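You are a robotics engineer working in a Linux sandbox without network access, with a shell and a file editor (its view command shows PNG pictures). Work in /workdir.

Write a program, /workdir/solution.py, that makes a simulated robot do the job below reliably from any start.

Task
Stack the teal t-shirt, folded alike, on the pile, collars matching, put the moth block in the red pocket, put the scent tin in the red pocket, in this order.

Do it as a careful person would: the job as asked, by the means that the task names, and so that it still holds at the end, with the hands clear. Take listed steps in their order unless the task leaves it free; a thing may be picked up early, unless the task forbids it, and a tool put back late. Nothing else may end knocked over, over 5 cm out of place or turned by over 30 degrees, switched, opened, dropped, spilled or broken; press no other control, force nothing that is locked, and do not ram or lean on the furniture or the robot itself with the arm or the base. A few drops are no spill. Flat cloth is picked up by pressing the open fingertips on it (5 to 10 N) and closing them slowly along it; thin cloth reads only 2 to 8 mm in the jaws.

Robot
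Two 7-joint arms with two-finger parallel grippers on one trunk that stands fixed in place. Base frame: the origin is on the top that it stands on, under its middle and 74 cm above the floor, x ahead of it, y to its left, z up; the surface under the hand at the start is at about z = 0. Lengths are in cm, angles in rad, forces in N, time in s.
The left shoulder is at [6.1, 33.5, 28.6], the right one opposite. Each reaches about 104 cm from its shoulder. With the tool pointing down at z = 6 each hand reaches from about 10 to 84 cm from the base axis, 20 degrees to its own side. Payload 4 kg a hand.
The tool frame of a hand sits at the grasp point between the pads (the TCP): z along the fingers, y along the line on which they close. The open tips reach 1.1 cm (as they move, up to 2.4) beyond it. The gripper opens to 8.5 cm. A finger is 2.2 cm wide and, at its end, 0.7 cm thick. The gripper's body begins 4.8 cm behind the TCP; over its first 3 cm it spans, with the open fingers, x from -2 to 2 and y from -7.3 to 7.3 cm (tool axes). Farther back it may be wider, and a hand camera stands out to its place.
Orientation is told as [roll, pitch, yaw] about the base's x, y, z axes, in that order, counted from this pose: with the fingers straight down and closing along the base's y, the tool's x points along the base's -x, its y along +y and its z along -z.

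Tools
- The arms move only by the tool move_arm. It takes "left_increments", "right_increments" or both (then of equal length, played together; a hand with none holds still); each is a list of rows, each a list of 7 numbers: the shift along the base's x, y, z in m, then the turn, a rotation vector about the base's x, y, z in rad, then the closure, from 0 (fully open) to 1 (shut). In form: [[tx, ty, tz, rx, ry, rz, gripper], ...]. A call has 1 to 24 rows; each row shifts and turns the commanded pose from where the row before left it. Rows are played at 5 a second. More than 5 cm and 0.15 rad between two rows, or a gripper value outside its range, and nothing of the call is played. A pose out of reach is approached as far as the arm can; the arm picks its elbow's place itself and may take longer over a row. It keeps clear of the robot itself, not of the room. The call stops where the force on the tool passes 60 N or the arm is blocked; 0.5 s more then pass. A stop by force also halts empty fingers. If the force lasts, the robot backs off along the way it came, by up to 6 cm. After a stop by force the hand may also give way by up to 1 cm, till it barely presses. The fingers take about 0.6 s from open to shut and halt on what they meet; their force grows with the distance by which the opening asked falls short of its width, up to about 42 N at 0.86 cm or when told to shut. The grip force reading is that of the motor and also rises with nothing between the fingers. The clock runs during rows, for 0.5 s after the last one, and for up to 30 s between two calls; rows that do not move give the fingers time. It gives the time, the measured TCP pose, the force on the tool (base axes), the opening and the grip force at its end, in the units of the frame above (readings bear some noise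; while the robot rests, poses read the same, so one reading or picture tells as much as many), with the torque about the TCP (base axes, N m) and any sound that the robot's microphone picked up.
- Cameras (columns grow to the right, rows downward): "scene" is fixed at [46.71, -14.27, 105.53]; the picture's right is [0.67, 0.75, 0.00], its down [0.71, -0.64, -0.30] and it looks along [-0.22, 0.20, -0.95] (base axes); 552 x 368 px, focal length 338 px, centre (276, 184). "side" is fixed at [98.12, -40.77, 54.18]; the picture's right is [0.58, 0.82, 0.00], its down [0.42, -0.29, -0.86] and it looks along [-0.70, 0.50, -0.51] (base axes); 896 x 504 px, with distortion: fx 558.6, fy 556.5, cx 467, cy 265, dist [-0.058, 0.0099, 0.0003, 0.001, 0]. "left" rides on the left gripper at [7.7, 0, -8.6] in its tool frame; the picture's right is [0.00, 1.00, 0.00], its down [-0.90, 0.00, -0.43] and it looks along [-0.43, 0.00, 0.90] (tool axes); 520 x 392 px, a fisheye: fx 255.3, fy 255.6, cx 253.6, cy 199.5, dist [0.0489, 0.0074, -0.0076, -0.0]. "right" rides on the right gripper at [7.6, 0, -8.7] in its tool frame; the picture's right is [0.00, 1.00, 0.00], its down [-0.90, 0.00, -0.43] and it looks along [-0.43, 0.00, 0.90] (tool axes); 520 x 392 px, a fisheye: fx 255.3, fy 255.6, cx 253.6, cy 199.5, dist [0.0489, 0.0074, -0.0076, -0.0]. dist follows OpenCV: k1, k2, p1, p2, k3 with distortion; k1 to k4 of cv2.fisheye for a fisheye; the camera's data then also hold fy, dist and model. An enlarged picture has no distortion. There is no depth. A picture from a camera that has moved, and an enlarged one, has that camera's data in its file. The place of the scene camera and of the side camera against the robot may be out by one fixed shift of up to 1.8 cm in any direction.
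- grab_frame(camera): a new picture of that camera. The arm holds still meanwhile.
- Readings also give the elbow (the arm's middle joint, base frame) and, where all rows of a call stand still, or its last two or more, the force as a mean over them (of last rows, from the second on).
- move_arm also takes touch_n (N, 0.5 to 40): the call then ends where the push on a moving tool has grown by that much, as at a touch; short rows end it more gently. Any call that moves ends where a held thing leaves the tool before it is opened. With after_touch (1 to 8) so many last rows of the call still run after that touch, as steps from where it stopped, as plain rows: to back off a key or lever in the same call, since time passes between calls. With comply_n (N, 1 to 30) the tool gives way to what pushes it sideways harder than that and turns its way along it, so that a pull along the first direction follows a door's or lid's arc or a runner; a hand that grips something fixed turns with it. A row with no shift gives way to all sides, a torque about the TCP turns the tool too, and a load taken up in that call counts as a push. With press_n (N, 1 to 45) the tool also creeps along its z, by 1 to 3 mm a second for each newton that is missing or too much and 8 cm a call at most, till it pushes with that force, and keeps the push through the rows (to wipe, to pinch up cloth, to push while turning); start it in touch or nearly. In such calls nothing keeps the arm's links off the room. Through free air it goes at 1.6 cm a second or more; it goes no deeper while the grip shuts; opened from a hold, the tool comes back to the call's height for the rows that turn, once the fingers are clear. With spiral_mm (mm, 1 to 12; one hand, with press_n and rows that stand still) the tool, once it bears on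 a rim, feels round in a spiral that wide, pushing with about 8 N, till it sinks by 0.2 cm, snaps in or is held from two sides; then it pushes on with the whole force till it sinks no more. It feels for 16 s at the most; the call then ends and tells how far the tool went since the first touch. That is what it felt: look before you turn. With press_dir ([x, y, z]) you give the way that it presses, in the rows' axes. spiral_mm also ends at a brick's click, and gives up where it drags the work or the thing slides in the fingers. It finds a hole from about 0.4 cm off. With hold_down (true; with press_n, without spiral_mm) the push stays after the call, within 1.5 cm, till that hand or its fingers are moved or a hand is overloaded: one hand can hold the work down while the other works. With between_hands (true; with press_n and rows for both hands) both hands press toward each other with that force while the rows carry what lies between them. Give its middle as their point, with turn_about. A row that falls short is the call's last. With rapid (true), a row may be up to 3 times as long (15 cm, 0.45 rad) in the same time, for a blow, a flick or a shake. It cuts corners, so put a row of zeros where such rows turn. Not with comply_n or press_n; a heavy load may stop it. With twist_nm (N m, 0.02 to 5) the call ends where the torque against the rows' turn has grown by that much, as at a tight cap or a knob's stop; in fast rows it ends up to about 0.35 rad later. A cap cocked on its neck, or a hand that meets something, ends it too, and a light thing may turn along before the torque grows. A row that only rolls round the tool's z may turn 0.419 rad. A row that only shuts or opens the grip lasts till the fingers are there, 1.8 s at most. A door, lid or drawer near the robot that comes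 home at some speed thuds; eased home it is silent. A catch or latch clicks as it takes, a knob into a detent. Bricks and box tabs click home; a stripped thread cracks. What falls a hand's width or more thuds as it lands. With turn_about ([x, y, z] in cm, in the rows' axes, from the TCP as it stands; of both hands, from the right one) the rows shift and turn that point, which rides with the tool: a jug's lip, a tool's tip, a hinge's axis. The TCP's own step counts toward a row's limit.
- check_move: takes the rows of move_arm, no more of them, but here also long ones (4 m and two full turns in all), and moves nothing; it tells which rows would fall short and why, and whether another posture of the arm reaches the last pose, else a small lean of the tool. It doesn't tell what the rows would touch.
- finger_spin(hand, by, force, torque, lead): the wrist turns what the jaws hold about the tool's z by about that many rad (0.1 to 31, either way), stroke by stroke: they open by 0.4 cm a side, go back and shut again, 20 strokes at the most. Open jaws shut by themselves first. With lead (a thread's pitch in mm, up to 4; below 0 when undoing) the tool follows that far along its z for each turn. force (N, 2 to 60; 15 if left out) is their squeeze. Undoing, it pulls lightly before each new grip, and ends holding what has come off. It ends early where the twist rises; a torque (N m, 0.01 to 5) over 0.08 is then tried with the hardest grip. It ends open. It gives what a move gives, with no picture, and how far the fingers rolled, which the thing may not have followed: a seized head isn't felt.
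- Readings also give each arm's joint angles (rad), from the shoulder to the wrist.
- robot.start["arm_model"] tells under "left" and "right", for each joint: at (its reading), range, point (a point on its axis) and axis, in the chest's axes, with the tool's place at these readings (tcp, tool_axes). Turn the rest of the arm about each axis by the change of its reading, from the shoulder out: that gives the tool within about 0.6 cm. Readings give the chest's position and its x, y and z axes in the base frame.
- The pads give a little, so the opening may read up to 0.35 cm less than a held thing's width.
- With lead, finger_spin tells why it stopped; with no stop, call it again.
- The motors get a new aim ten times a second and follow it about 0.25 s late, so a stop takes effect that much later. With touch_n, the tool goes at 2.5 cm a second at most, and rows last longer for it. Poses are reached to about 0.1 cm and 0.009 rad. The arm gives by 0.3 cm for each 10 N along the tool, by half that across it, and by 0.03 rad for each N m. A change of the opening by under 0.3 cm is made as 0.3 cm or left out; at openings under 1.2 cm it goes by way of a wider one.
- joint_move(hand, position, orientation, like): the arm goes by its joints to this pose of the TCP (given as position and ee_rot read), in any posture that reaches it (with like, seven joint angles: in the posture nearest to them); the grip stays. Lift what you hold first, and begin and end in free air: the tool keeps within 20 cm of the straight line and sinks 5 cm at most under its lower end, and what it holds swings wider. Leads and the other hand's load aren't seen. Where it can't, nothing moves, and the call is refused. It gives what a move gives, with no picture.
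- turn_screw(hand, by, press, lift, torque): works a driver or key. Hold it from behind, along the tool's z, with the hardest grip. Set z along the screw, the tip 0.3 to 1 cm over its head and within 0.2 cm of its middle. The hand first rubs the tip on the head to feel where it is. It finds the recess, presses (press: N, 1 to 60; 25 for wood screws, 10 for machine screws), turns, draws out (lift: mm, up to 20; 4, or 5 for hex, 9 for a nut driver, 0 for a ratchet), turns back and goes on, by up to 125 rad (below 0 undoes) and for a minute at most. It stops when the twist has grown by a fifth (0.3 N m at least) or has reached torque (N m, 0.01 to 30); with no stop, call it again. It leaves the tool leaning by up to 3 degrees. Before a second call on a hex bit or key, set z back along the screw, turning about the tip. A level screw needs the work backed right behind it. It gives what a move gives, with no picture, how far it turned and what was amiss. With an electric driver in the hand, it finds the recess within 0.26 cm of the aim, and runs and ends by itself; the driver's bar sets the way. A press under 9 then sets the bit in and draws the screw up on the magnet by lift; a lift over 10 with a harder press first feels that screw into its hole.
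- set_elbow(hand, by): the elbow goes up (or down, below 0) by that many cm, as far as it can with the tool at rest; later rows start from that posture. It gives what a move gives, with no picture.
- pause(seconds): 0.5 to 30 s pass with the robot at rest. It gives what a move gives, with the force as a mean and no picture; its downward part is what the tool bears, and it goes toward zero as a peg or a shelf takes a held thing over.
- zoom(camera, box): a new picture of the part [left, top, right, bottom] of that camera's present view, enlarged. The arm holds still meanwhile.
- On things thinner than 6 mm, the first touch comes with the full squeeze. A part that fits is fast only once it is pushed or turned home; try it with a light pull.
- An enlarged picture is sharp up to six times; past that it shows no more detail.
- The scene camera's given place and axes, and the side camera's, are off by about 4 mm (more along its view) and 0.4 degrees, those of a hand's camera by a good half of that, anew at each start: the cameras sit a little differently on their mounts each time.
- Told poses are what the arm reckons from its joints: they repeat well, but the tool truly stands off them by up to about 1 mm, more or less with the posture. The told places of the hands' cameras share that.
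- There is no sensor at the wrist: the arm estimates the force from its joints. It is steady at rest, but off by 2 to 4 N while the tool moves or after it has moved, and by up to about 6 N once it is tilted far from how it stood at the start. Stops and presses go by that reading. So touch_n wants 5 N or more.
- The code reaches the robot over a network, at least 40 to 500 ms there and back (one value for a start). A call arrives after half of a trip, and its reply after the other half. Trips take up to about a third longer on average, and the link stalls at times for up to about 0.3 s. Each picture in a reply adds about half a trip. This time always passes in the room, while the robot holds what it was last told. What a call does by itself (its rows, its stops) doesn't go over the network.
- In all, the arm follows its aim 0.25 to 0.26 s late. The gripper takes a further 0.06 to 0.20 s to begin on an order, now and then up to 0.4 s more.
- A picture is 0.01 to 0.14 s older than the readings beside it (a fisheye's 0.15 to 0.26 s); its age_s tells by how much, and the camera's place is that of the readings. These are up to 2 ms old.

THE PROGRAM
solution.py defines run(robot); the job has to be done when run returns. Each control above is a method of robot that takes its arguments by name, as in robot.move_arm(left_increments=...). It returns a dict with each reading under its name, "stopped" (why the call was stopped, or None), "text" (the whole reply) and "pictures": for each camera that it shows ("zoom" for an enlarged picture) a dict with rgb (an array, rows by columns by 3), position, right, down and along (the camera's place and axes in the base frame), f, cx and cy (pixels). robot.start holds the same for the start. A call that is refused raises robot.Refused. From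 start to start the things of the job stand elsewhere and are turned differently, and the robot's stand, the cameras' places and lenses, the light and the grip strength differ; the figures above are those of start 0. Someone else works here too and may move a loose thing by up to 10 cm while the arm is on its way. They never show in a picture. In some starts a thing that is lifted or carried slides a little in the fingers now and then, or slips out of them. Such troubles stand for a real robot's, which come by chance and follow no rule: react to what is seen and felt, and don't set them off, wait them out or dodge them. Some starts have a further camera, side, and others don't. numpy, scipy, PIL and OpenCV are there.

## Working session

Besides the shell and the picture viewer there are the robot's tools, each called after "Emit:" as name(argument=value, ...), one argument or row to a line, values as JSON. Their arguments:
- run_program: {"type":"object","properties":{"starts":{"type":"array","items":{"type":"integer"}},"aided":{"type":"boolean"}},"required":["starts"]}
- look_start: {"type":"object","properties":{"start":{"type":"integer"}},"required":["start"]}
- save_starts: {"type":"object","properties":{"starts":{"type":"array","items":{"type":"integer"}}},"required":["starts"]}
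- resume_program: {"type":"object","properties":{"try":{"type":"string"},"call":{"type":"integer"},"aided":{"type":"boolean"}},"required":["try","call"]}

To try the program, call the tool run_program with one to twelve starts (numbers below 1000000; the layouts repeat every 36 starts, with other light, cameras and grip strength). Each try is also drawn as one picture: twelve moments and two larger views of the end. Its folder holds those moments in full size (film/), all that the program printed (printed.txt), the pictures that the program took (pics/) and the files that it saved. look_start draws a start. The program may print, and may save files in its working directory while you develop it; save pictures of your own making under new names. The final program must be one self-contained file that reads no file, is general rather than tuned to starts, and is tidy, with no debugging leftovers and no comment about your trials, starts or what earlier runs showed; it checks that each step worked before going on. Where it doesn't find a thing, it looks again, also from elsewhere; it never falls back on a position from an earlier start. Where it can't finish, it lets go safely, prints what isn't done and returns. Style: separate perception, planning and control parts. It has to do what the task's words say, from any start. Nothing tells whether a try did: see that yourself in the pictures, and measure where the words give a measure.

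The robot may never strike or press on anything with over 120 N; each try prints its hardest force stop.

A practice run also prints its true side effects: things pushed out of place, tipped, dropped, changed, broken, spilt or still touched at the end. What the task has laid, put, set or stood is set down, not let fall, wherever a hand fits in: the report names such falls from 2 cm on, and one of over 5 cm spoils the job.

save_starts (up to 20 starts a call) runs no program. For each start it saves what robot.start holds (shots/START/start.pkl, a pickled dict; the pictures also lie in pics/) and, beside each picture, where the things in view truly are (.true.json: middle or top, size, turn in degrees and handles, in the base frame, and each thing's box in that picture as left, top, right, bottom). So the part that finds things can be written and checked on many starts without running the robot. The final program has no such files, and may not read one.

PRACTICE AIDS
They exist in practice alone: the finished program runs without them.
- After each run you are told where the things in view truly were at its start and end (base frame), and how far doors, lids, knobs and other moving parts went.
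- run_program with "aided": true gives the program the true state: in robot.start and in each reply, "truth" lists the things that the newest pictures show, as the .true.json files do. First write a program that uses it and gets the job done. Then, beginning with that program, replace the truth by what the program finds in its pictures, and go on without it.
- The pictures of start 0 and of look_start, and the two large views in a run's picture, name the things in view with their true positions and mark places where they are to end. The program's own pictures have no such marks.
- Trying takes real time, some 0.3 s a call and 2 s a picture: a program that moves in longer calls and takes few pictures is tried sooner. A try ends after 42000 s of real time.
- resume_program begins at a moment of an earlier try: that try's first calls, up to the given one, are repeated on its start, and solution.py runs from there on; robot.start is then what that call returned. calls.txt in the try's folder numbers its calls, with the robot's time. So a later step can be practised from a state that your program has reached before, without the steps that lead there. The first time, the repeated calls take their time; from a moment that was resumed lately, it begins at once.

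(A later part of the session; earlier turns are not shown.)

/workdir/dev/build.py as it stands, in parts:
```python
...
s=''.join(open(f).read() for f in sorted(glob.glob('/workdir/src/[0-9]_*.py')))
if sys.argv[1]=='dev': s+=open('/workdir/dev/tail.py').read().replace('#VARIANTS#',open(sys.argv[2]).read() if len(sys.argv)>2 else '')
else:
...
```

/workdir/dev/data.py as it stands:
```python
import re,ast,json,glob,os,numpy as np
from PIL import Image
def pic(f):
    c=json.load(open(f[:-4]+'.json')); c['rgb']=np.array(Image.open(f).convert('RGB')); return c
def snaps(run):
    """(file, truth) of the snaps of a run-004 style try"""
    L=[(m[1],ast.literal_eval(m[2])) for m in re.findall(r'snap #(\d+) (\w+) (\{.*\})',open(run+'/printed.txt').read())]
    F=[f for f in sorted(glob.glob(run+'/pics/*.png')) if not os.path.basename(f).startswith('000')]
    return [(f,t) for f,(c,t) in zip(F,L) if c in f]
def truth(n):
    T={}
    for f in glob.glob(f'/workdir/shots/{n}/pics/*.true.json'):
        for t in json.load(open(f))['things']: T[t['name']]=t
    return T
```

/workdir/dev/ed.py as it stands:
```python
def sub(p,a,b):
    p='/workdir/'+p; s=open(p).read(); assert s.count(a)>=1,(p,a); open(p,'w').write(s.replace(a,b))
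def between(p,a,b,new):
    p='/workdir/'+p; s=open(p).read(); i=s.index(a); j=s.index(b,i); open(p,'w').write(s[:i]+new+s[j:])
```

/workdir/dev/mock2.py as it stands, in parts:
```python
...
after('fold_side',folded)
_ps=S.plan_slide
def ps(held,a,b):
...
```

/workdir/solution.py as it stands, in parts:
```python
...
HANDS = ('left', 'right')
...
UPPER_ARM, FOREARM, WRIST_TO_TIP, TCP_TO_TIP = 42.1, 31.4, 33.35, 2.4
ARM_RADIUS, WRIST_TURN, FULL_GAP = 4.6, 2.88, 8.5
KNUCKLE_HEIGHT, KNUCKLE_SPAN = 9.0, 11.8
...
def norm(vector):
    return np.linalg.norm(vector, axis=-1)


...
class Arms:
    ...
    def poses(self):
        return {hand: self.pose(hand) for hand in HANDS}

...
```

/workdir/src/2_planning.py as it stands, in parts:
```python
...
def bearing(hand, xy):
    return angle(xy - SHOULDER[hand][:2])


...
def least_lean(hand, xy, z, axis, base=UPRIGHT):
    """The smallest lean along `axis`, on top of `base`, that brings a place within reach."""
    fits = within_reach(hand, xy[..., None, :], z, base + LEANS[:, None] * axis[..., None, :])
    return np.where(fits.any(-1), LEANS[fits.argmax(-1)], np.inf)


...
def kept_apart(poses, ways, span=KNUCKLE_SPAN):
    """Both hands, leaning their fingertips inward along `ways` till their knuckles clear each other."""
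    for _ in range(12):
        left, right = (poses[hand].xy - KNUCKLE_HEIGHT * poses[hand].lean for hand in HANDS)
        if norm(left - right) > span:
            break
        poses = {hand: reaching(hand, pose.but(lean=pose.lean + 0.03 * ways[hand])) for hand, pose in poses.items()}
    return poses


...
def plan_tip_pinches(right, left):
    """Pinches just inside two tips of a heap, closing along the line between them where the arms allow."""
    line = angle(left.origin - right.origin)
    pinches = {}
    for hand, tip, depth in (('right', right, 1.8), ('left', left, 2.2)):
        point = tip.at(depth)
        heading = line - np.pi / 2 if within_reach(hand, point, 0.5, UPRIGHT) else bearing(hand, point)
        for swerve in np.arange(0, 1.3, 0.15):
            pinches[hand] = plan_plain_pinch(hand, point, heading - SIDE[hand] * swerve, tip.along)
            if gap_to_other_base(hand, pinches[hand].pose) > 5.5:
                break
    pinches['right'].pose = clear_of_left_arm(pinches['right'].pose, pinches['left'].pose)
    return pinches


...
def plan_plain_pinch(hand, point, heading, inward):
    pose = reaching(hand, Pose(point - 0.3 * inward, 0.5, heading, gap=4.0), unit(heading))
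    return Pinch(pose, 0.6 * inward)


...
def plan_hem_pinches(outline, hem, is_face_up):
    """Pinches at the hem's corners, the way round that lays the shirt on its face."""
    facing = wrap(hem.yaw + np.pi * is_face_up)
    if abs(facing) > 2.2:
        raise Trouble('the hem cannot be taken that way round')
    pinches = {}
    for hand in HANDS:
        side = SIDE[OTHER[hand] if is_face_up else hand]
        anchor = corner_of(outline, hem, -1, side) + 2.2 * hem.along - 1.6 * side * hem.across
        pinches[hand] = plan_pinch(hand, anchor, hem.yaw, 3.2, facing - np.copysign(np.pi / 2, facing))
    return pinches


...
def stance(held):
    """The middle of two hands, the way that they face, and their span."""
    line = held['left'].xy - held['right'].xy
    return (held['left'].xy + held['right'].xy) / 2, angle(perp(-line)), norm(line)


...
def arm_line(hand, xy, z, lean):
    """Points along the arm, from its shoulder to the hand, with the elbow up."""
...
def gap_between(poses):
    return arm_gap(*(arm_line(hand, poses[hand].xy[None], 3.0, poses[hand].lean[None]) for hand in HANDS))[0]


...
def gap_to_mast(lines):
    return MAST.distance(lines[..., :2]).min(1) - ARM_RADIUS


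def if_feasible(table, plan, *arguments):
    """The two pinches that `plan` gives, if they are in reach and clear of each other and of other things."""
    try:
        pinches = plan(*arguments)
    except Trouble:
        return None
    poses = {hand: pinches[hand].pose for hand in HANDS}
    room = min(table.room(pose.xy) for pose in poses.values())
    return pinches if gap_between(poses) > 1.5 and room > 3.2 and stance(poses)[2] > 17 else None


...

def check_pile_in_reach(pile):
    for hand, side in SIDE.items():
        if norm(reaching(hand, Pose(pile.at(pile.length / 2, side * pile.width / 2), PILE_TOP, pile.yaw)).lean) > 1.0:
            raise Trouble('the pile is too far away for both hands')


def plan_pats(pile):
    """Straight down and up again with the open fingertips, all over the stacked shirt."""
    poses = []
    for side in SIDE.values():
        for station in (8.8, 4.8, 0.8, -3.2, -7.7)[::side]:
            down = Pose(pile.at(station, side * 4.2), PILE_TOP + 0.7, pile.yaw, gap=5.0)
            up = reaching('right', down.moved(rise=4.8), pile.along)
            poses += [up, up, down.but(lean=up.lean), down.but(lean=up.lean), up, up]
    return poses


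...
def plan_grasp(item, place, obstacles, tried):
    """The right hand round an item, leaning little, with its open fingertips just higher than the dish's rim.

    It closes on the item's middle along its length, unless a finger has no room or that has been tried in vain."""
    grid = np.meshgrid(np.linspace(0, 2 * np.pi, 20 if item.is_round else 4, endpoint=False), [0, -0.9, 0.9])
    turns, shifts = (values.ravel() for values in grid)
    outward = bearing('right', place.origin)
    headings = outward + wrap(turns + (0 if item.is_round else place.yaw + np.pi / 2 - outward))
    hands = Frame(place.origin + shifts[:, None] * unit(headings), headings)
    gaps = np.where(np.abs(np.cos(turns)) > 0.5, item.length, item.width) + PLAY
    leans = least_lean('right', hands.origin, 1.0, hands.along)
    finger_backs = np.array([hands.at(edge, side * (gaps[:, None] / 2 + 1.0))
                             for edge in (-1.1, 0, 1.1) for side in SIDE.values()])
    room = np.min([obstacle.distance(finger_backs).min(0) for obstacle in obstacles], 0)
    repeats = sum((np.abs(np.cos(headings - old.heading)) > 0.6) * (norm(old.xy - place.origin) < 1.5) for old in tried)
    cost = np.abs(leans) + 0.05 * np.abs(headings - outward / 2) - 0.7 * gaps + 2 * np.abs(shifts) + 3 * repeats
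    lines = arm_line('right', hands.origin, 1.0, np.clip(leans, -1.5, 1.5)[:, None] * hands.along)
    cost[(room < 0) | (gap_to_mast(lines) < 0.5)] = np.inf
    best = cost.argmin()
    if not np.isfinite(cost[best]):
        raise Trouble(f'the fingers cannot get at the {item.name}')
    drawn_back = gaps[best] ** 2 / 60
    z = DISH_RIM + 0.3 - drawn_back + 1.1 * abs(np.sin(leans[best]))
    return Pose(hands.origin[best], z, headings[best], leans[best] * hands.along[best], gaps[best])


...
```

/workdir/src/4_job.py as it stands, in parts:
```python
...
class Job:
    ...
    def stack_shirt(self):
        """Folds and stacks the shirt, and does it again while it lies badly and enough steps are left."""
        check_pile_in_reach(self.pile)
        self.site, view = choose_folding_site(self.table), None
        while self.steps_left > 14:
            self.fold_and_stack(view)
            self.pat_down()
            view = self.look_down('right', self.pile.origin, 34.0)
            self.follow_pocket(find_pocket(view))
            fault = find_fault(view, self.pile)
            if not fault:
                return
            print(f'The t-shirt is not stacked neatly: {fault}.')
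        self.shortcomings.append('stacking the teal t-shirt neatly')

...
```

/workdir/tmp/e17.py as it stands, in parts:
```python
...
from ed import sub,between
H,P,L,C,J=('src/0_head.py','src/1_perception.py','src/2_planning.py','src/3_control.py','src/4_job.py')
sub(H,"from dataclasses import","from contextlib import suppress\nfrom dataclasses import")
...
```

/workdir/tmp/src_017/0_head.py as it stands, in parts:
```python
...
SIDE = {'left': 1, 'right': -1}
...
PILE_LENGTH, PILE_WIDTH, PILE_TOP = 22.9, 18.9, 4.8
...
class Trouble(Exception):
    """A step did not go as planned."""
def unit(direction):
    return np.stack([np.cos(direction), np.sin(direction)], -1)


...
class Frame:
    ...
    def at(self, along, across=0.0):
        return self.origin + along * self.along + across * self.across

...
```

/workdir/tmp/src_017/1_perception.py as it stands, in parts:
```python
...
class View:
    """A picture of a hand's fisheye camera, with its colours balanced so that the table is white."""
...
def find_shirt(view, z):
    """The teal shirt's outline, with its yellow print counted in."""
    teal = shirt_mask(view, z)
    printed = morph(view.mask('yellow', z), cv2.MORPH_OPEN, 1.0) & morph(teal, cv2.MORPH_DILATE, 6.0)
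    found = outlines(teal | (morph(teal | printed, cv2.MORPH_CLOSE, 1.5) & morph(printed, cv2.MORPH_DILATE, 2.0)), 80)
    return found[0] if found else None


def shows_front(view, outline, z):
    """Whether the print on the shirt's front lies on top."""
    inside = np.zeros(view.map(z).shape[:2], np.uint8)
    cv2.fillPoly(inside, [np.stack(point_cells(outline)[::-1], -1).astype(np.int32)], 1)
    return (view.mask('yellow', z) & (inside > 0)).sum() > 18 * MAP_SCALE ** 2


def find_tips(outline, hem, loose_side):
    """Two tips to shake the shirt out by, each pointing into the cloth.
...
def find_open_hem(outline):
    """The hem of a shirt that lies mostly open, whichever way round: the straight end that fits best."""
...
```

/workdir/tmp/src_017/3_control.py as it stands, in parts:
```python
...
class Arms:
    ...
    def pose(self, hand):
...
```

```bash
cd /workdir && python3 - <<'E'
import sys; sys.path.insert(0,'dev')
from ed import sub,between
P='src/2_planning.py'; J='src/4_job.py'
sub(P,"""        for swerve in np.arange(0, 1.3, 0.15):
            pinches[hand] = plan_plain_pinch(hand, point, heading - SIDE[hand] * swerve, tip.along)
""","""        for swerve in (0, *np.arange(0.3, 1.3, 0.15) - np.pi):
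            pinches[hand] = plan_plain_pinch(hand, point, heading - SIDE[hand] * swerve, tip.along)
""")
sub(P,'''    """Pinches just inside two tips of a heap, closing along the line between them where the arms allow."""''',
'''    """Pinches just inside two tips of a heap, closing along the line between them where the arms allow.

    A hand that reaches past the other arm's base turns its camera away and leans its wrist round that base."""''')
sub(P,"""    lines = arm_line('right', hands.origin, 1.0, np.clip(leans, -1.5, 1.5)[:, None] * hands.along)
    cost[(room < 0) | (gap_to_mast(lines) < 0.5)] = np.inf
""","""    slopes = np.clip(leans, -1.5, 1.5)[:, None] * hands.along
    cost += np.maximum(1.5 - gap_to_mast(arm_line('right', hands.origin - 9 * slopes, 9.0, slopes)), 0) ** 2
    cost[room < 0] = np.inf
""")
between(P,"def check_pile_in_reach(","def plan_pats(",'''def both_hands_reach(pile):
    return all(np.isfinite(least_lean(hand, xy, PILE_TOP, unit(bearing(hand, xy))))
               for hand, xy in ((hand, pile.at(pile.length / 2, side * pile.width / 2)) for hand, side in SIDE.items()))


''')
sub(P,'''    return all(np.isfinite(least_lean(hand, xy, PILE_TOP, unit(bearing(hand, xy))))
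               for hand, xy in ((hand, pile.at(pile.length / 2, side * pile.width / 2)) for hand, side in SIDE.items()))
''','''    corners = {hand: pile.at(pile.length / 2, side * pile.width / 2) for hand, side in SIDE.items()}
    return all(abs(least_lean(hand, xy, PILE_TOP, unit(bearing(hand, xy)))) < 1 for hand, xy in corners.items())
''')
sub(J,"        check_pile_in_reach(self.pile)\n","        if not both_hands_reach(self.pile):\n            raise Trouble('the pile is not within reach of both hands')\n")
E
python3 dev/build.py dev dev/v0.py; python3 dev/mock2.py 28 | cut -c1-250; grep -E "double|shake" tmp/dry_start28/log.txt | cut -c1-260;  python3 dev/mock2.py 14 | cut -c1-250
```

```text
28 SLIDE [18.1 21. ] 0.0 [18.1  7. ] 0.16 | Done. |  [18. 21.] 0.0 far 61 left 64 clock 131
     ('lay_flat', 'right j7') -2.87
     ('lay_flat', 'lown') 2.7 ('knuckle', 'base') L[16. 35. 10.] R[14.  7. 10.]
     ('see_shirt', 'right j7') -2.87
     ('see_shirt', 'lown') 1.9 ('knuckle', 'base') L[16. 35. 15.] R[ 33. -36.  38.]
     ('fold_side', 'arms') 2.6 ('upper', 'fore') L[43. 30.  8.] R[18. 22.  8.]
     ('double', 'arms') 0.4 ('fore', 'fore') L[14. 13.  4.] R[16. -0.  4.]
     ('double', 'left j4') 2.51 [21. 15. 11.]
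#11 [1s] swing<take_cloth<shake_out joint_move real 0 sim 0.0   | l [37.1 52.0 20.4] w 8.5 g 0.0 F [0.0 0.0 0.0] q [-0.6 0.3 0.0 1.9 0.0 1.0 1.8]
#12 [1s] swing<take_cloth<shake_out joint_move real 0 sim 0.0   | r [26.4 29.7 20.2] w 8.5 g 0.0 F [0.0 0.0 0.0] q [1.1 0.8 0.0 1.1 -0.3 1.0 -2.1]
#13 [1s] take_cloth<shake_out<new move_arm real 0 sim 1.3   | l [37.1 52.0 12.4] w 4.0 g 0.0 F [0.0 0.0 0.0] q [-0.6 0.4 0.0 2.0 -0.0 0.7 1.8] | r [18.0 43.7 12.2] w 4.0 g 0.0 F [0.0 0.0 0.0] q [1.3 1.1 0.0 0.6 -0.3 1.1 -2.4]
#14 [1s] look<take_cloth<shake_out grab_frame real 0 {'camera': 'left'} {}
#15 [1s] look<take_cloth<shake_out grab_frame real 0 {'camera': 'right'} {}
#16 [2s] pinch<take_cloth<shake_out move_arm real 0 sim 0.9   | l [37.1 52.0 3.1] w 4.0 g 0.0 F [0.0 0.0 0.0] q [-0.6 0.6 0.0 2.1 -0.0 0.4 1.8] | r [18.0 43.7 3.3] w 4.0 g 0.0 F [0.0 0.0 0.0] q [1.3 1.2 -0.0 0.7 -0.3 1.0 -2.3]
#17 [2s] pinch<take_cloth<shake_out move_arm real 0 sim 2.3   | l [36.5 51.7 3.1] w 0.5 g 0.0 F [0.0 0.0 0.0] q [-0.6 0.6 -0.0 2.1 0.0 0.4 1.8] | r [18.6 43.9 3.3] w 0.5 g 0.0 F [0.0 0.0 0.0] q [1.3 1.2 -0.0 0.7 -0.3 1.0 -2.3]
#18 [2s] carry<shake_out<new move_arm real 0 sim 3.9   | l [56.0 -6.7 38.4] w 0.5 g 0.0 F [0.0 0.0 0.0] q [0.7 0.7 0.0 0.5 -0.0 1.7 0.9] | r [16.1 -7.0 38.4] w 0.5 g 0.0 F [0.0 0.0 0.0] q [1.2 -0.1 0.0 1.7 0.0 1.5 -2.7]
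#19 [2s] carry<shake_out<new move_arm real 0 sim 2.5   | l [55.2 26.0 5.4] w 0.5 g 0.0 F [0.0 0.0 0.0] q [0.1 0.7 -0.0 1.7 0.0 0.7 1.4] | r [17.2 25.2 5.3] w 0.5 g 0.0 F [0.0 0.0 0.0] q [1.3 0.8 0.0 1.7 -0.2 0.3 -2.6]
#20 [2s] release<drop_at_end<shake_out move_arm real 0 sim 1.5   | l [55.2 26.0 12.4] w 7.0 g 0.0 F [0.0 0.0 0.0] q [0.1 0.6 -0.0 1.6 0.0 0.9 1.4] | r [17.2 25.2 12.3] w 7.0 g 0.0 F [0.0 0.0 0.0] q [1.3 0.6 0.0 1.7 -0.2 0.5 -2.7]
#84 [4s] _zoom<_hook<double zoom real 0 {'camera': 'left', 'box': [145, 0, 405, 249]} {}
#85 [4s] swing<take_cloth<double joint_move real 0 sim 0.0   | l [56.6 22.5 16.4] w 8.5 g 0.0 F [0.0 0.0 0.0] q [0.2 0.6 0.0 1.5 0.0 1.1 -2.5]
#86 [4s] swing<take_cloth<double joint_move real 0 sim 0.0   | r [59.4 4.7 16.4] w 5.0 g 0.0 F [0.0 0.0 0.0] q [0.6 1.0 0.0 0.8 -0.0 1.4 -2.6]
#87 [4s] take_cloth<double<new move_arm real 0 sim 1.1   | l [56.9 20.5 8.4] w 4.2 g 0.0 F [0.0 0.0 0.0] q [0.2 0.7 0.0 1.5 -0.0 0.9 -2.6] | r [59.1 6.7 8.4] w 4.2 g 0.0 F [0.0 0.0 0.0] q [0.6 1.1 0.0 0.8 -0.0 1.2 -2.7]
#88 [4s] look<take_cloth<double grab_frame real 0 {'camera': 'left'} {}
#89 [4s] look<take_cloth<double grab_frame real 0 {'camera': 'right'} {}
#90 [4s] pinch<take_cloth<double move_arm real 0 sim 0.7   | l [56.9 20.5 3.5] w 4.2 g 0.0 F [0.0 0.0 0.0] q [0.2 0.8 0.0 1.6 -0.0 0.8 -2.6] | r [59.1 6.7 3.5] w 4.2 g 0.0 F [0.0 0.0 0.0] q [0.6 1.1 0.0 0.9 -0.0 1.1 -2.7]
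#91 [4s] pinch<take_cloth<double move_arm real 0 sim 2.3   | l [55.6 19.2 3.5] w 0.5 g 0.0 F [0.0 0.0 0.0] q [0.3 0.8 0.0 1.6 -0.0 0.7 -2.6] | r [57.4 7.5 3.5] w 0.5 g 0.0 F [0.0 0.0 0.0] q [0.7 1.1 0.0 0.9 -0.0 1.1 -2.7]
#92 [4s] carry<double<new move_arm real 0 sim 0.9   | l [53.5 19.6 8.4] w 0.5 g 0.0 F [0.0 0.0 0.0] q [0.2 0.7 0.0 1.7 -0.3 0.7 -2.1] | r [55.6 6.5 8.4] w 0.5 g 0.0 F [0.0 0.0 0.0] q [0.6 0.9 0.0 1.2 -0.2 1.0 -2.3]
#93 [4s] carry<double<new move_arm real 0 sim 3.9   | l [14.2 13.2 3.8] w 0.5 g 0.0 F [0.0 0.0 0.0] q [1.2 0.5 0.0 2.5 0.0 0.3 -2.3] | r [16.3 -0.1 3.8] w 0.5 g 0.0 F [0.0 0.0 0.0] q [1.3 0.6 0.0 2.2 -0.0 0.4 -2.1]
#94 [4s] release<double<new move_arm real 0 sim 1.9   | l [9.2 15.5 10.8] w 5.0 g 0.0 F [0.0 0.0 0.0] q [1.3 0.2 -0.0 2.5 -0.0 0.6 -2.4] | r [12.3 -3.9 10.8] w 5.0 g 0.0 F [0.0 0.0 0.0] q [1.4 0.3 0.0 2.3 -0.0 0.6 -2.2]
14 Done. |  [16.  5.] 0.2 far 61 left 55 clock 111
     ('double', 'arms') 2.3 ('fore', 'fore') L[12. 11.  4.] R[15. -2.  4.]
     ('double', 'left j4') 2.51 [19. 13. 10.]
     ('pat_down', 'right j7') 2.92
```

```bash
cd /workdir && python3 - <<'E'
import sys,glob; sys.path[:0]=['/workdir/dev','/workdir']
import data,numpy as np,types,pickle
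S=types.ModuleType('S'); sys.modules['S']=S; exec(''.join(open(f).read() for f in sorted(glob.glob('/workdir/tmp/src_017/[0-9]_*.py'))),S.__dict__)
for f in sorted(glob.glob('runs/017_start28/pics/*.png'))[4:]:
    k=int(f.split('/')[-1][:3])
    if not (k<20 or 150<k<168 or 233<k<290): continue
    p=data.pic(f); s=''
    if p['position'][2]>50 and 'left' in f:
        v=S.View(p); o=S.find_shirt(v,.3); h=S.find_open_hem(o); s=f'hem {h and (h.origin.round(1),round(h.yaw,2))} front {S.shows_front(v,o,.3)}'
        if h and k>150:
            P=S.plan_tip_pinches(*S.find_tips(o,h,np.zeros(2))); s+=str({a:(b.pose.xy.round(1),b.pose.lean.round(2),round(b.pose.heading,2)) for a,b in P.items()})+' gap %.1f'%S.gap_between({a:b.pose for a,b in P.items()})
    print(f.split('/')[-1],np.round(p['position']),np.round(p['along'],2),s)
E
```

```text
005_right.png [ 32. -28.  56.] [-0.32 -0.   -0.95] 
007_right.png [ 41. -20.  50.] [-0.32 -0.   -0.95] 
011_left.png [45. 32. 56.] [-0.32 -0.   -0.95] hem None front False
014_left.png [27. 48. 56.] [-0.32  0.   -0.95] hem None front False
152_left.png [41. 21. 56.] [-0.32 -0.   -0.95] hem (array([16.3, 20.2]), np.float64(-0.02)) front True{'right': (array([47.1, -1.8]), array([0., 0.]), np.float64(-0.1)), 'left': (array([50.2, 35.3]), array([ 0., -0.]), np.float64(-0.1))} gap 28.0
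166_left.png [38. 15. 56.] [-0.32  0.   -0.95] hem None front False
235_left.png [41. 21. 56.] [-0.32  0.   -0.95] hem (array([17.2, 20.2]), np.float64(6.3)) front True{'right': (array([49.9, -1.8]), array([0., 0.]), np.float64(0.01)), 'left': (array([48.8, 40.4]), array([0., 0.]), np.float64(0.01))} gap 32.9
240_left.png [42. -1. 28.] [ 0.43  0.   -0.9 ] 
241_right.png [45. -4. 40.] [-0.2  -0.02 -0.98] 
248_left.png [39. 20. 56.] [-0.32 -0.   -0.95] hem (array([17.2, 20.2]), np.float64(6.3)) front True{'right': (array([49.9, -1.8]), array([0., 0.]), np.float64(-0.0)), 'left': (array([49.2, 40.1]), array([ 0., -0.]), np.float64(-0.0))} gap 32.6
253_left.png [42. -1. 28.] [ 0.43 -0.   -0.9 ] 
254_right.png [45. -5. 40.] [-0.21 -0.02 -0.98] 
261_left.png [39. 20. 56.] [-0.32 -0.   -0.95] hem (array([17.2, 20.2]), np.float64(6.3)) front True{'right': (array([49.9, -1.8]), array([0., 0.]), np.float64(0.01)), 'left': (array([48.8, 40.4]), array([0., 0.]), np.float64(0.01))} gap 32.9
266_left.png [42. -1. 28.] [ 0.43  0.   -0.9 ] 
267_right.png [45. -5. 40.] [-0.21 -0.02 -0.98] 
274_left.png [39. 20. 56.] [-0.32  0.   -0.95] hem (array([17.2, 20.2]), np.float64(6.3)) front True{'right': (array([49.9, -1.8]), array([0., 0.]), np.float64(-0.0)), 'left': (array([49.2, 40.1]), array([ 0., -0.]), np.float64(-0.0))} gap 32.7
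288_left.png [38. 15. 56.] [-0.32  0.   -0.95] hem None front False
```

```bash
cd /workdir && python3 - <<'E'
import sys; sys.path.insert(0,'dev')
from ed import sub,between
P='src/2_planning.py'; J='src/4_job.py'
sub(P,"""    if abs(facing) > 2.2:
        raise Trouble('the hem cannot be taken that way round')
""","")
sub(P,"""    return pinches if gap_between(poses) > 1.5 and room > 3.2 and stance(poses)[2] > 17 else None
""","""    _, facing, span = stance(poses)
    return pinches if gap_between(poses) > 1.5 and room > 3.2 and span > 17 and abs(facing) < 2.2 else None
""")
sub(P,"if they are in reach and clear of each other and of other things.","if they are in reach, uncrossed and clear of each other and other things.")
sub(P,"""till their knuckles clear each other.\"\"\"
    for _ in range(12):
        left, right = (poses[hand].xy - KNUCKLE_HEIGHT * poses[hand].lean for hand in HANDS)
        if norm(left - right) > span:
            break
""","""till their knuckles and wrists clear each other.\"\"\"
    for _ in range(12):
        line, spread = poses['left'].xy - poses['right'].xy, poses['right'].lean - poses['left'].lean
        if norm(line + KNUCKLE_HEIGHT * spread) > span and norm(line + WRIST_TO_TIP * spread) > 2 * ARM_RADIUS + 2:
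            break
""")
E
L="0 1 2 3 4 5 6 7 8 9 10 11 12 13 14 15 16 17 18 19 20 21 22 23 24 26 29 30 31 32 33 34 35"
norm(){ for i in $L; do grep '^#' tmp/dry_start$i/log.txt | sed -E 's/\[[0-9]+s\] [^ ]+ //; s/real [0-9]+//' > tmp/cmp_$1_$i.txt; done; }
python3 dev/build.py dev dev/v0.py; bash dev/mockall.sh $L 28 25 27 | cut -c1-170 | grep -v -E "j7|j4" | grep -v -E "^[0-9]+ Done"; norm new
cat tmp/src_017/[0-9]_*.py > solution.py; sed 's/#VARIANTS#//' dev/tail.py >> solution.py; sed "s/^_ps=S.plan_slide/_ps=None/" dev/mock2.py > dev/mock2_old.py
echo $L | tr ' ' '\n' | xargs -P2 -I{} sh -c 'python3 dev/mock2_old.py {} > /dev/null 2>&1'; norm old
for i in $L; do echo -n "$i:$(diff tmp/cmp_old_$i.txt tmp/cmp_new_$i.txt | grep -c '^>')/$(wc -l < tmp/cmp_new_$i.txt) "; done; python3 dev/build.py final; awk 'length>120' solution.py
```

```text
     ('double', 'arms') 3.0 ('fore', 'fore') L[61. 16.  4.] R[63.  4.  4.]
     ('shake_out', 'arms') 3.0 ('upper', 'fore') L[48. 45. 12.] R[29. 37. 12.]
     ('fold_side', 'rmast') 1.7 ('upper', 'mast') L[35. 34.  3.] R[12. 21.  3.]
28 SLIDE [18.1 21. ] 0.0 [18.1  7. ] 0.16 | Done. |  [18. 21.] 0.0 far 61 left 64 clock 131
     ('lay_flat', 'lown') 2.7 ('knuckle', 'base') L[16. 35. 10.] R[14.  7. 10.]
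     ('see_shirt', 'lown') 1.9 ('knuckle', 'base') L[16. 35. 15.] R[ 33. -36.  38.]
25 Stopped: the pile is not within reach of both hands. | Not done: stacking the teal t-shirt on the pile; putting the moth block in the red pocket; putting the scent tin
27 Stopped: there is no room to fold the shirt within reach of both hands. | Not done: stacking the teal t-shirt on the pile; putting the moth block in the red pocket; pu
0:0/157 1:0/157 2:3/157 3:0/157 4:0/157 5:0/157 6:0/157 7:0/156 8:0/157 9:1/154 10:0/157 11:0/157 12:0/158 13:0/154 14:0/154 15:0/157 16:0/154 17:0/157 18:0/158 19:4/155 20:0/157 21:0/157 22:0/158 23:0/157 24:3/154 26:0/157 29:0/157 30:0/157 31:0/157 32:0/157 33:0/158 34:0/154 35:0/154 
```

```bash
cd /workdir && for i in 2 9 19 24; do echo == $i; diff tmp/cmp_old_$i.txt tmp/cmp_new_$i.txt | cut -c1-220; done; grep -l "rmast') 1.7" tmp/mock_*.txt; cp solution.py tmp/solution_018.py; rm -rf tmp/src_018; cp -r src tmp/src_018; ls runs | sed 's/.*start//' | sort -n | uniq | tr '\n' ' '
```

```text
== 2
81,83c81,83
< #81 move_arm  sim 3.9   | l [16.0 13.3 3.8] w 0.5 g 0.1 F [0.0 0.0 0.0] q [1.1 0.5 0.0 2.5 0.0 0.3 -2.5] | r [21.3 0.6 3.8] w 0.5 g 0.1 F [0.0 0.0 0.0] q [1.1 0.6 0.0 2.1 0.0 0.4 -1.7]
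< #82 move_arm  sim 1.9   | l [10.6 14.3 10.8] w 5.0 g 0.1 F [0.0 0.0 0.0] q [1.3 0.2 -0.0 2.5 -0.0 0.6 -2.6] | r [18.4 -4.0 10.8] w 5.0 g 0.1 F [0.0 0.0 0.0] q [1.2 0.3 -0.0 2.2 0.0 0.6 -1.7]
< #83 move_arm  sim 0.7   | l [10.6 14.3 14.4] w 5.0 g 0.1 F [0.0 0.0 0.0] q [1.3 0.1 -0.0 2.4 -0.0 0.8 -2.6] | r [18.4 -4.0 14.4] w 5.0 g 0.1 F [0.0 0.0 0.0] q [1.2 0.3 0.0 2.2 -0.0 0.7 -1.7]
---
> #81 move_arm  sim 3.9   | l [16.0 13.2 3.8] w 0.5 g 0.1 F [0.0 0.0 0.0] q [1.1 0.5 0.0 2.5 -0.0 0.3 -2.5] | r [21.4 0.6 3.8] w 0.5 g 0.1 F [0.0 0.0 0.0] q [1.1 0.6 0.0 2.1 -0.1 0.4 -1.6]
> #82 move_arm  sim 1.9   | l [10.6 14.3 10.8] w 5.0 g 0.1 F [0.0 0.0 0.0] q [1.3 0.2 0.0 2.5 -0.0 0.6 -2.6] | r [18.4 -4.0 10.8] w 5.0 g 0.1 F [0.0 0.0 0.0] q [1.1 0.3 0.0 2.2 -0.0 0.5 -1.7]
> #83 move_arm  sim 0.7   | l [10.6 14.3 14.4] w 5.0 g 0.1 F [0.0 0.0 0.0] q [1.3 0.1 -0.0 2.4 -0.0 0.7 -2.6] | r [18.4 -4.0 14.4] w 5.0 g 0.1 F [0.0 0.0 0.0] q [1.1 0.3 -0.0 2.2 -0.0 0.7 -1.7]
== 9
11c11
< #11 joint_move  sim 0.0   | r [25.5 20.9 20.4] w 8.53 g 0.1 F [0.0 0.0 0.0] q [1.2 0.7 0.0 1.2 -0.0 1.2 -2.4]
---
> #11 joint_move  sim 0.0   | r [26.0 20.9 20.4] w 8.53 g 0.1 F [0.0 0.0 0.0] q [1.2 0.7 0.0 1.2 -0.0 1.2 -2.4]
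== 19
79,81c79,81
< #79 move_arm  sim 3.9   | l [22.5 22.1 3.8] w 0.5 g 0.0 F [0.0 0.0 0.0] q [0.6 0.5 0.0 2.5 0.0 0.4 -1.8] | r [24.9 8.7 3.8] w 0.5 g 0.1 F [0.0 0.0 0.0] q [1.1 0.7 0.0 1.8 -0.0 0.6 -1.9]
< #80 move_arm  sim 1.9   | l [17.6 24.1 10.7] w 5.0 g 0.0 F [0.0 0.0 0.0] q [0.6 0.3 0.0 2.5 -0.0 0.7 -1.8] | r [21.0 4.8 10.8] w 5.0 g 0.1 F [0.0 0.0 0.0] q [1.2 0.5 0.0 1.9 -0.0 0.7 -2.0]
< #81 move_arm  sim 0.7   | l [17.6 24.1 14.3] w 5.0 g 0.0 F [0.0 0.0 0.0] q [0.6 0.2 -0.0 2.4 -0.0 0.9 -1.8] | r [21.0 4.8 14.4] w 5.0 g 0.1 F [0.0 0.0 0.0] q [1.2 0.4 -0.0 1.9 0.0 0.8 -2.0]
---
> #79 move_arm  sim 3.9   | l [22.5 22.2 3.8] w 0.5 g 0.0 F [0.0 0.0 0.0] q [0.6 0.5 0.0 2.5 -0.0 0.4 -1.7] | r [24.9 8.6 3.8] w 0.5 g 0.1 F [0.0 0.0 0.0] q [1.1 0.7 0.0 1.8 -0.0 0.6 -1.9]
> #80 move_arm  sim 1.9   | l [17.6 24.2 10.7] w 5.0 g 0.0 F [0.0 0.0 0.0] q [0.6 0.3 0.0 2.5 -0.0 0.7 -1.8] | r [21.0 4.7 10.8] w 5.0 g 0.1 F [0.0 0.0 0.0] q [1.2 0.5 -0.0 2.0 -0.0 0.7 -1.9]
> #81 move_arm  sim 0.7   | l [17.6 24.2 14.3] w 5.0 g 0.0 F [0.0 0.0 0.0] q [0.6 0.2 0.0 2.4 -0.0 0.9 -1.8] | r [21.0 4.7 14.4] w 5.0 g 0.1 F [0.0 0.0 0.0] q [1.2 0.4 -0.0 1.9 -0.0 0.8 -1.9]
83c83
< #83 move_arm  sim 0.7   | l [17.6 24.1 15.3] w 8.5 g 0.0 F [0.0 0.0 0.0] q [0.6 0.1 -0.0 2.4 -0.0 0.9 -1.8]
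---
> #83 move_arm  sim 0.7   | l [17.6 24.2 15.3] w 8.5 g 0.0 F [0.0 0.0 0.0] q [0.6 0.1 0.0 2.4 -0.0 0.9 -1.8]
== 24
78,80c78,80
< #78 move_arm  sim 3.9   | l [11.0 11.2 3.8] w 0.5 g 0.0 F [0.0 0.0 0.0] q [1.3 0.5 0.0 2.5 0.0 0.3 -2.7] | r [16.3 -1.4 3.8] w 0.5 g 0.1 F [0.0 0.0 0.0] q [1.3 0.6 0.0 2.2 -0.0 0.4 -1.8]
< #79 move_arm  sim 1.9   | l [5.6 12.3 10.8] w 5.0 g 0.0 F [0.0 0.0 0.0] q [1.6 0.2 -0.0 2.4 -0.0 0.6 -2.8] | r [13.4 -6.0 10.8] w 5.0 g 0.1 F [0.0 0.0 0.0] q [1.3 0.3 0.0 2.3 -0.0 0.5 -1.9]
< #80 move_arm  sim 0.7   | l [5.6 12.3 14.4] w 5.0 g 0.0 F [0.0 0.0 0.0] q [1.6 0.1 -0.0 2.4 -0.0 0.7 -2.9] | r [13.4 -6.0 14.4] w 5.0 g 0.1 F [0.0 0.0 0.0] q [1.3 0.2 -0.0 2.3 0.0 0.7 -1.9]
---
> #78 move_arm  sim 3.9   | l [11.0 11.2 3.8] w 0.5 g 0.0 F [0.0 0.0 0.0] q [1.3 0.5 -0.0 2.5 0.0 0.3 -2.7] | r [16.4 -1.4 3.8] w 0.5 g 0.1 F [0.0 0.0 0.0] q [1.2 0.6 0.0 2.3 -0.1 0.3 -1.7]
> #79 move_arm  sim 1.9   | l [5.6 12.3 10.8] w 5.0 g 0.0 F [0.0 0.0 0.0] q [1.6 0.2 -0.0 2.4 -0.0 0.6 -2.8] | r [13.4 -6.0 10.8] w 5.0 g 0.1 F [0.0 0.0 0.0] q [1.3 0.3 0.0 2.3 -0.0 0.5 -1.8]
> #80 move_arm  sim 0.7   | l [5.6 12.3 14.4] w 5.0 g 0.0 F [0.0 0.0 0.0] q [1.6 0.1 -0.0 2.4 -0.0 0.8 -2.9] | r [13.4 -6.0 14.4] w 5.0 g 0.1 F [0.0 0.0 0.0] q [1.3 0.2 -0.0 2.3 -0.0 0.6 -1.8]
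tmp/mock_24.txt
0 1 2 3 4 5 6 7 8 9 10 11 12 13 14 15 16 17 18 19 20 21 22 23 24 25 26 27 28 29 30 31 37 38 39 40 44 45 46 49 50 52 54 55 72 73 74 75 76 77 78 79 80 81 86 108 109 110 111 114 116 118 120 121 122 124 127 154 191 228 267 306 324 364 405 448 471 518 540 589 631 655 686 725 773 800 834 873 
```

```bash
cd /workdir && cmp solution.py tmp/solution_018.py && grep -c -i -E "hook|truth|_log" solution.py
```

```text
0
```

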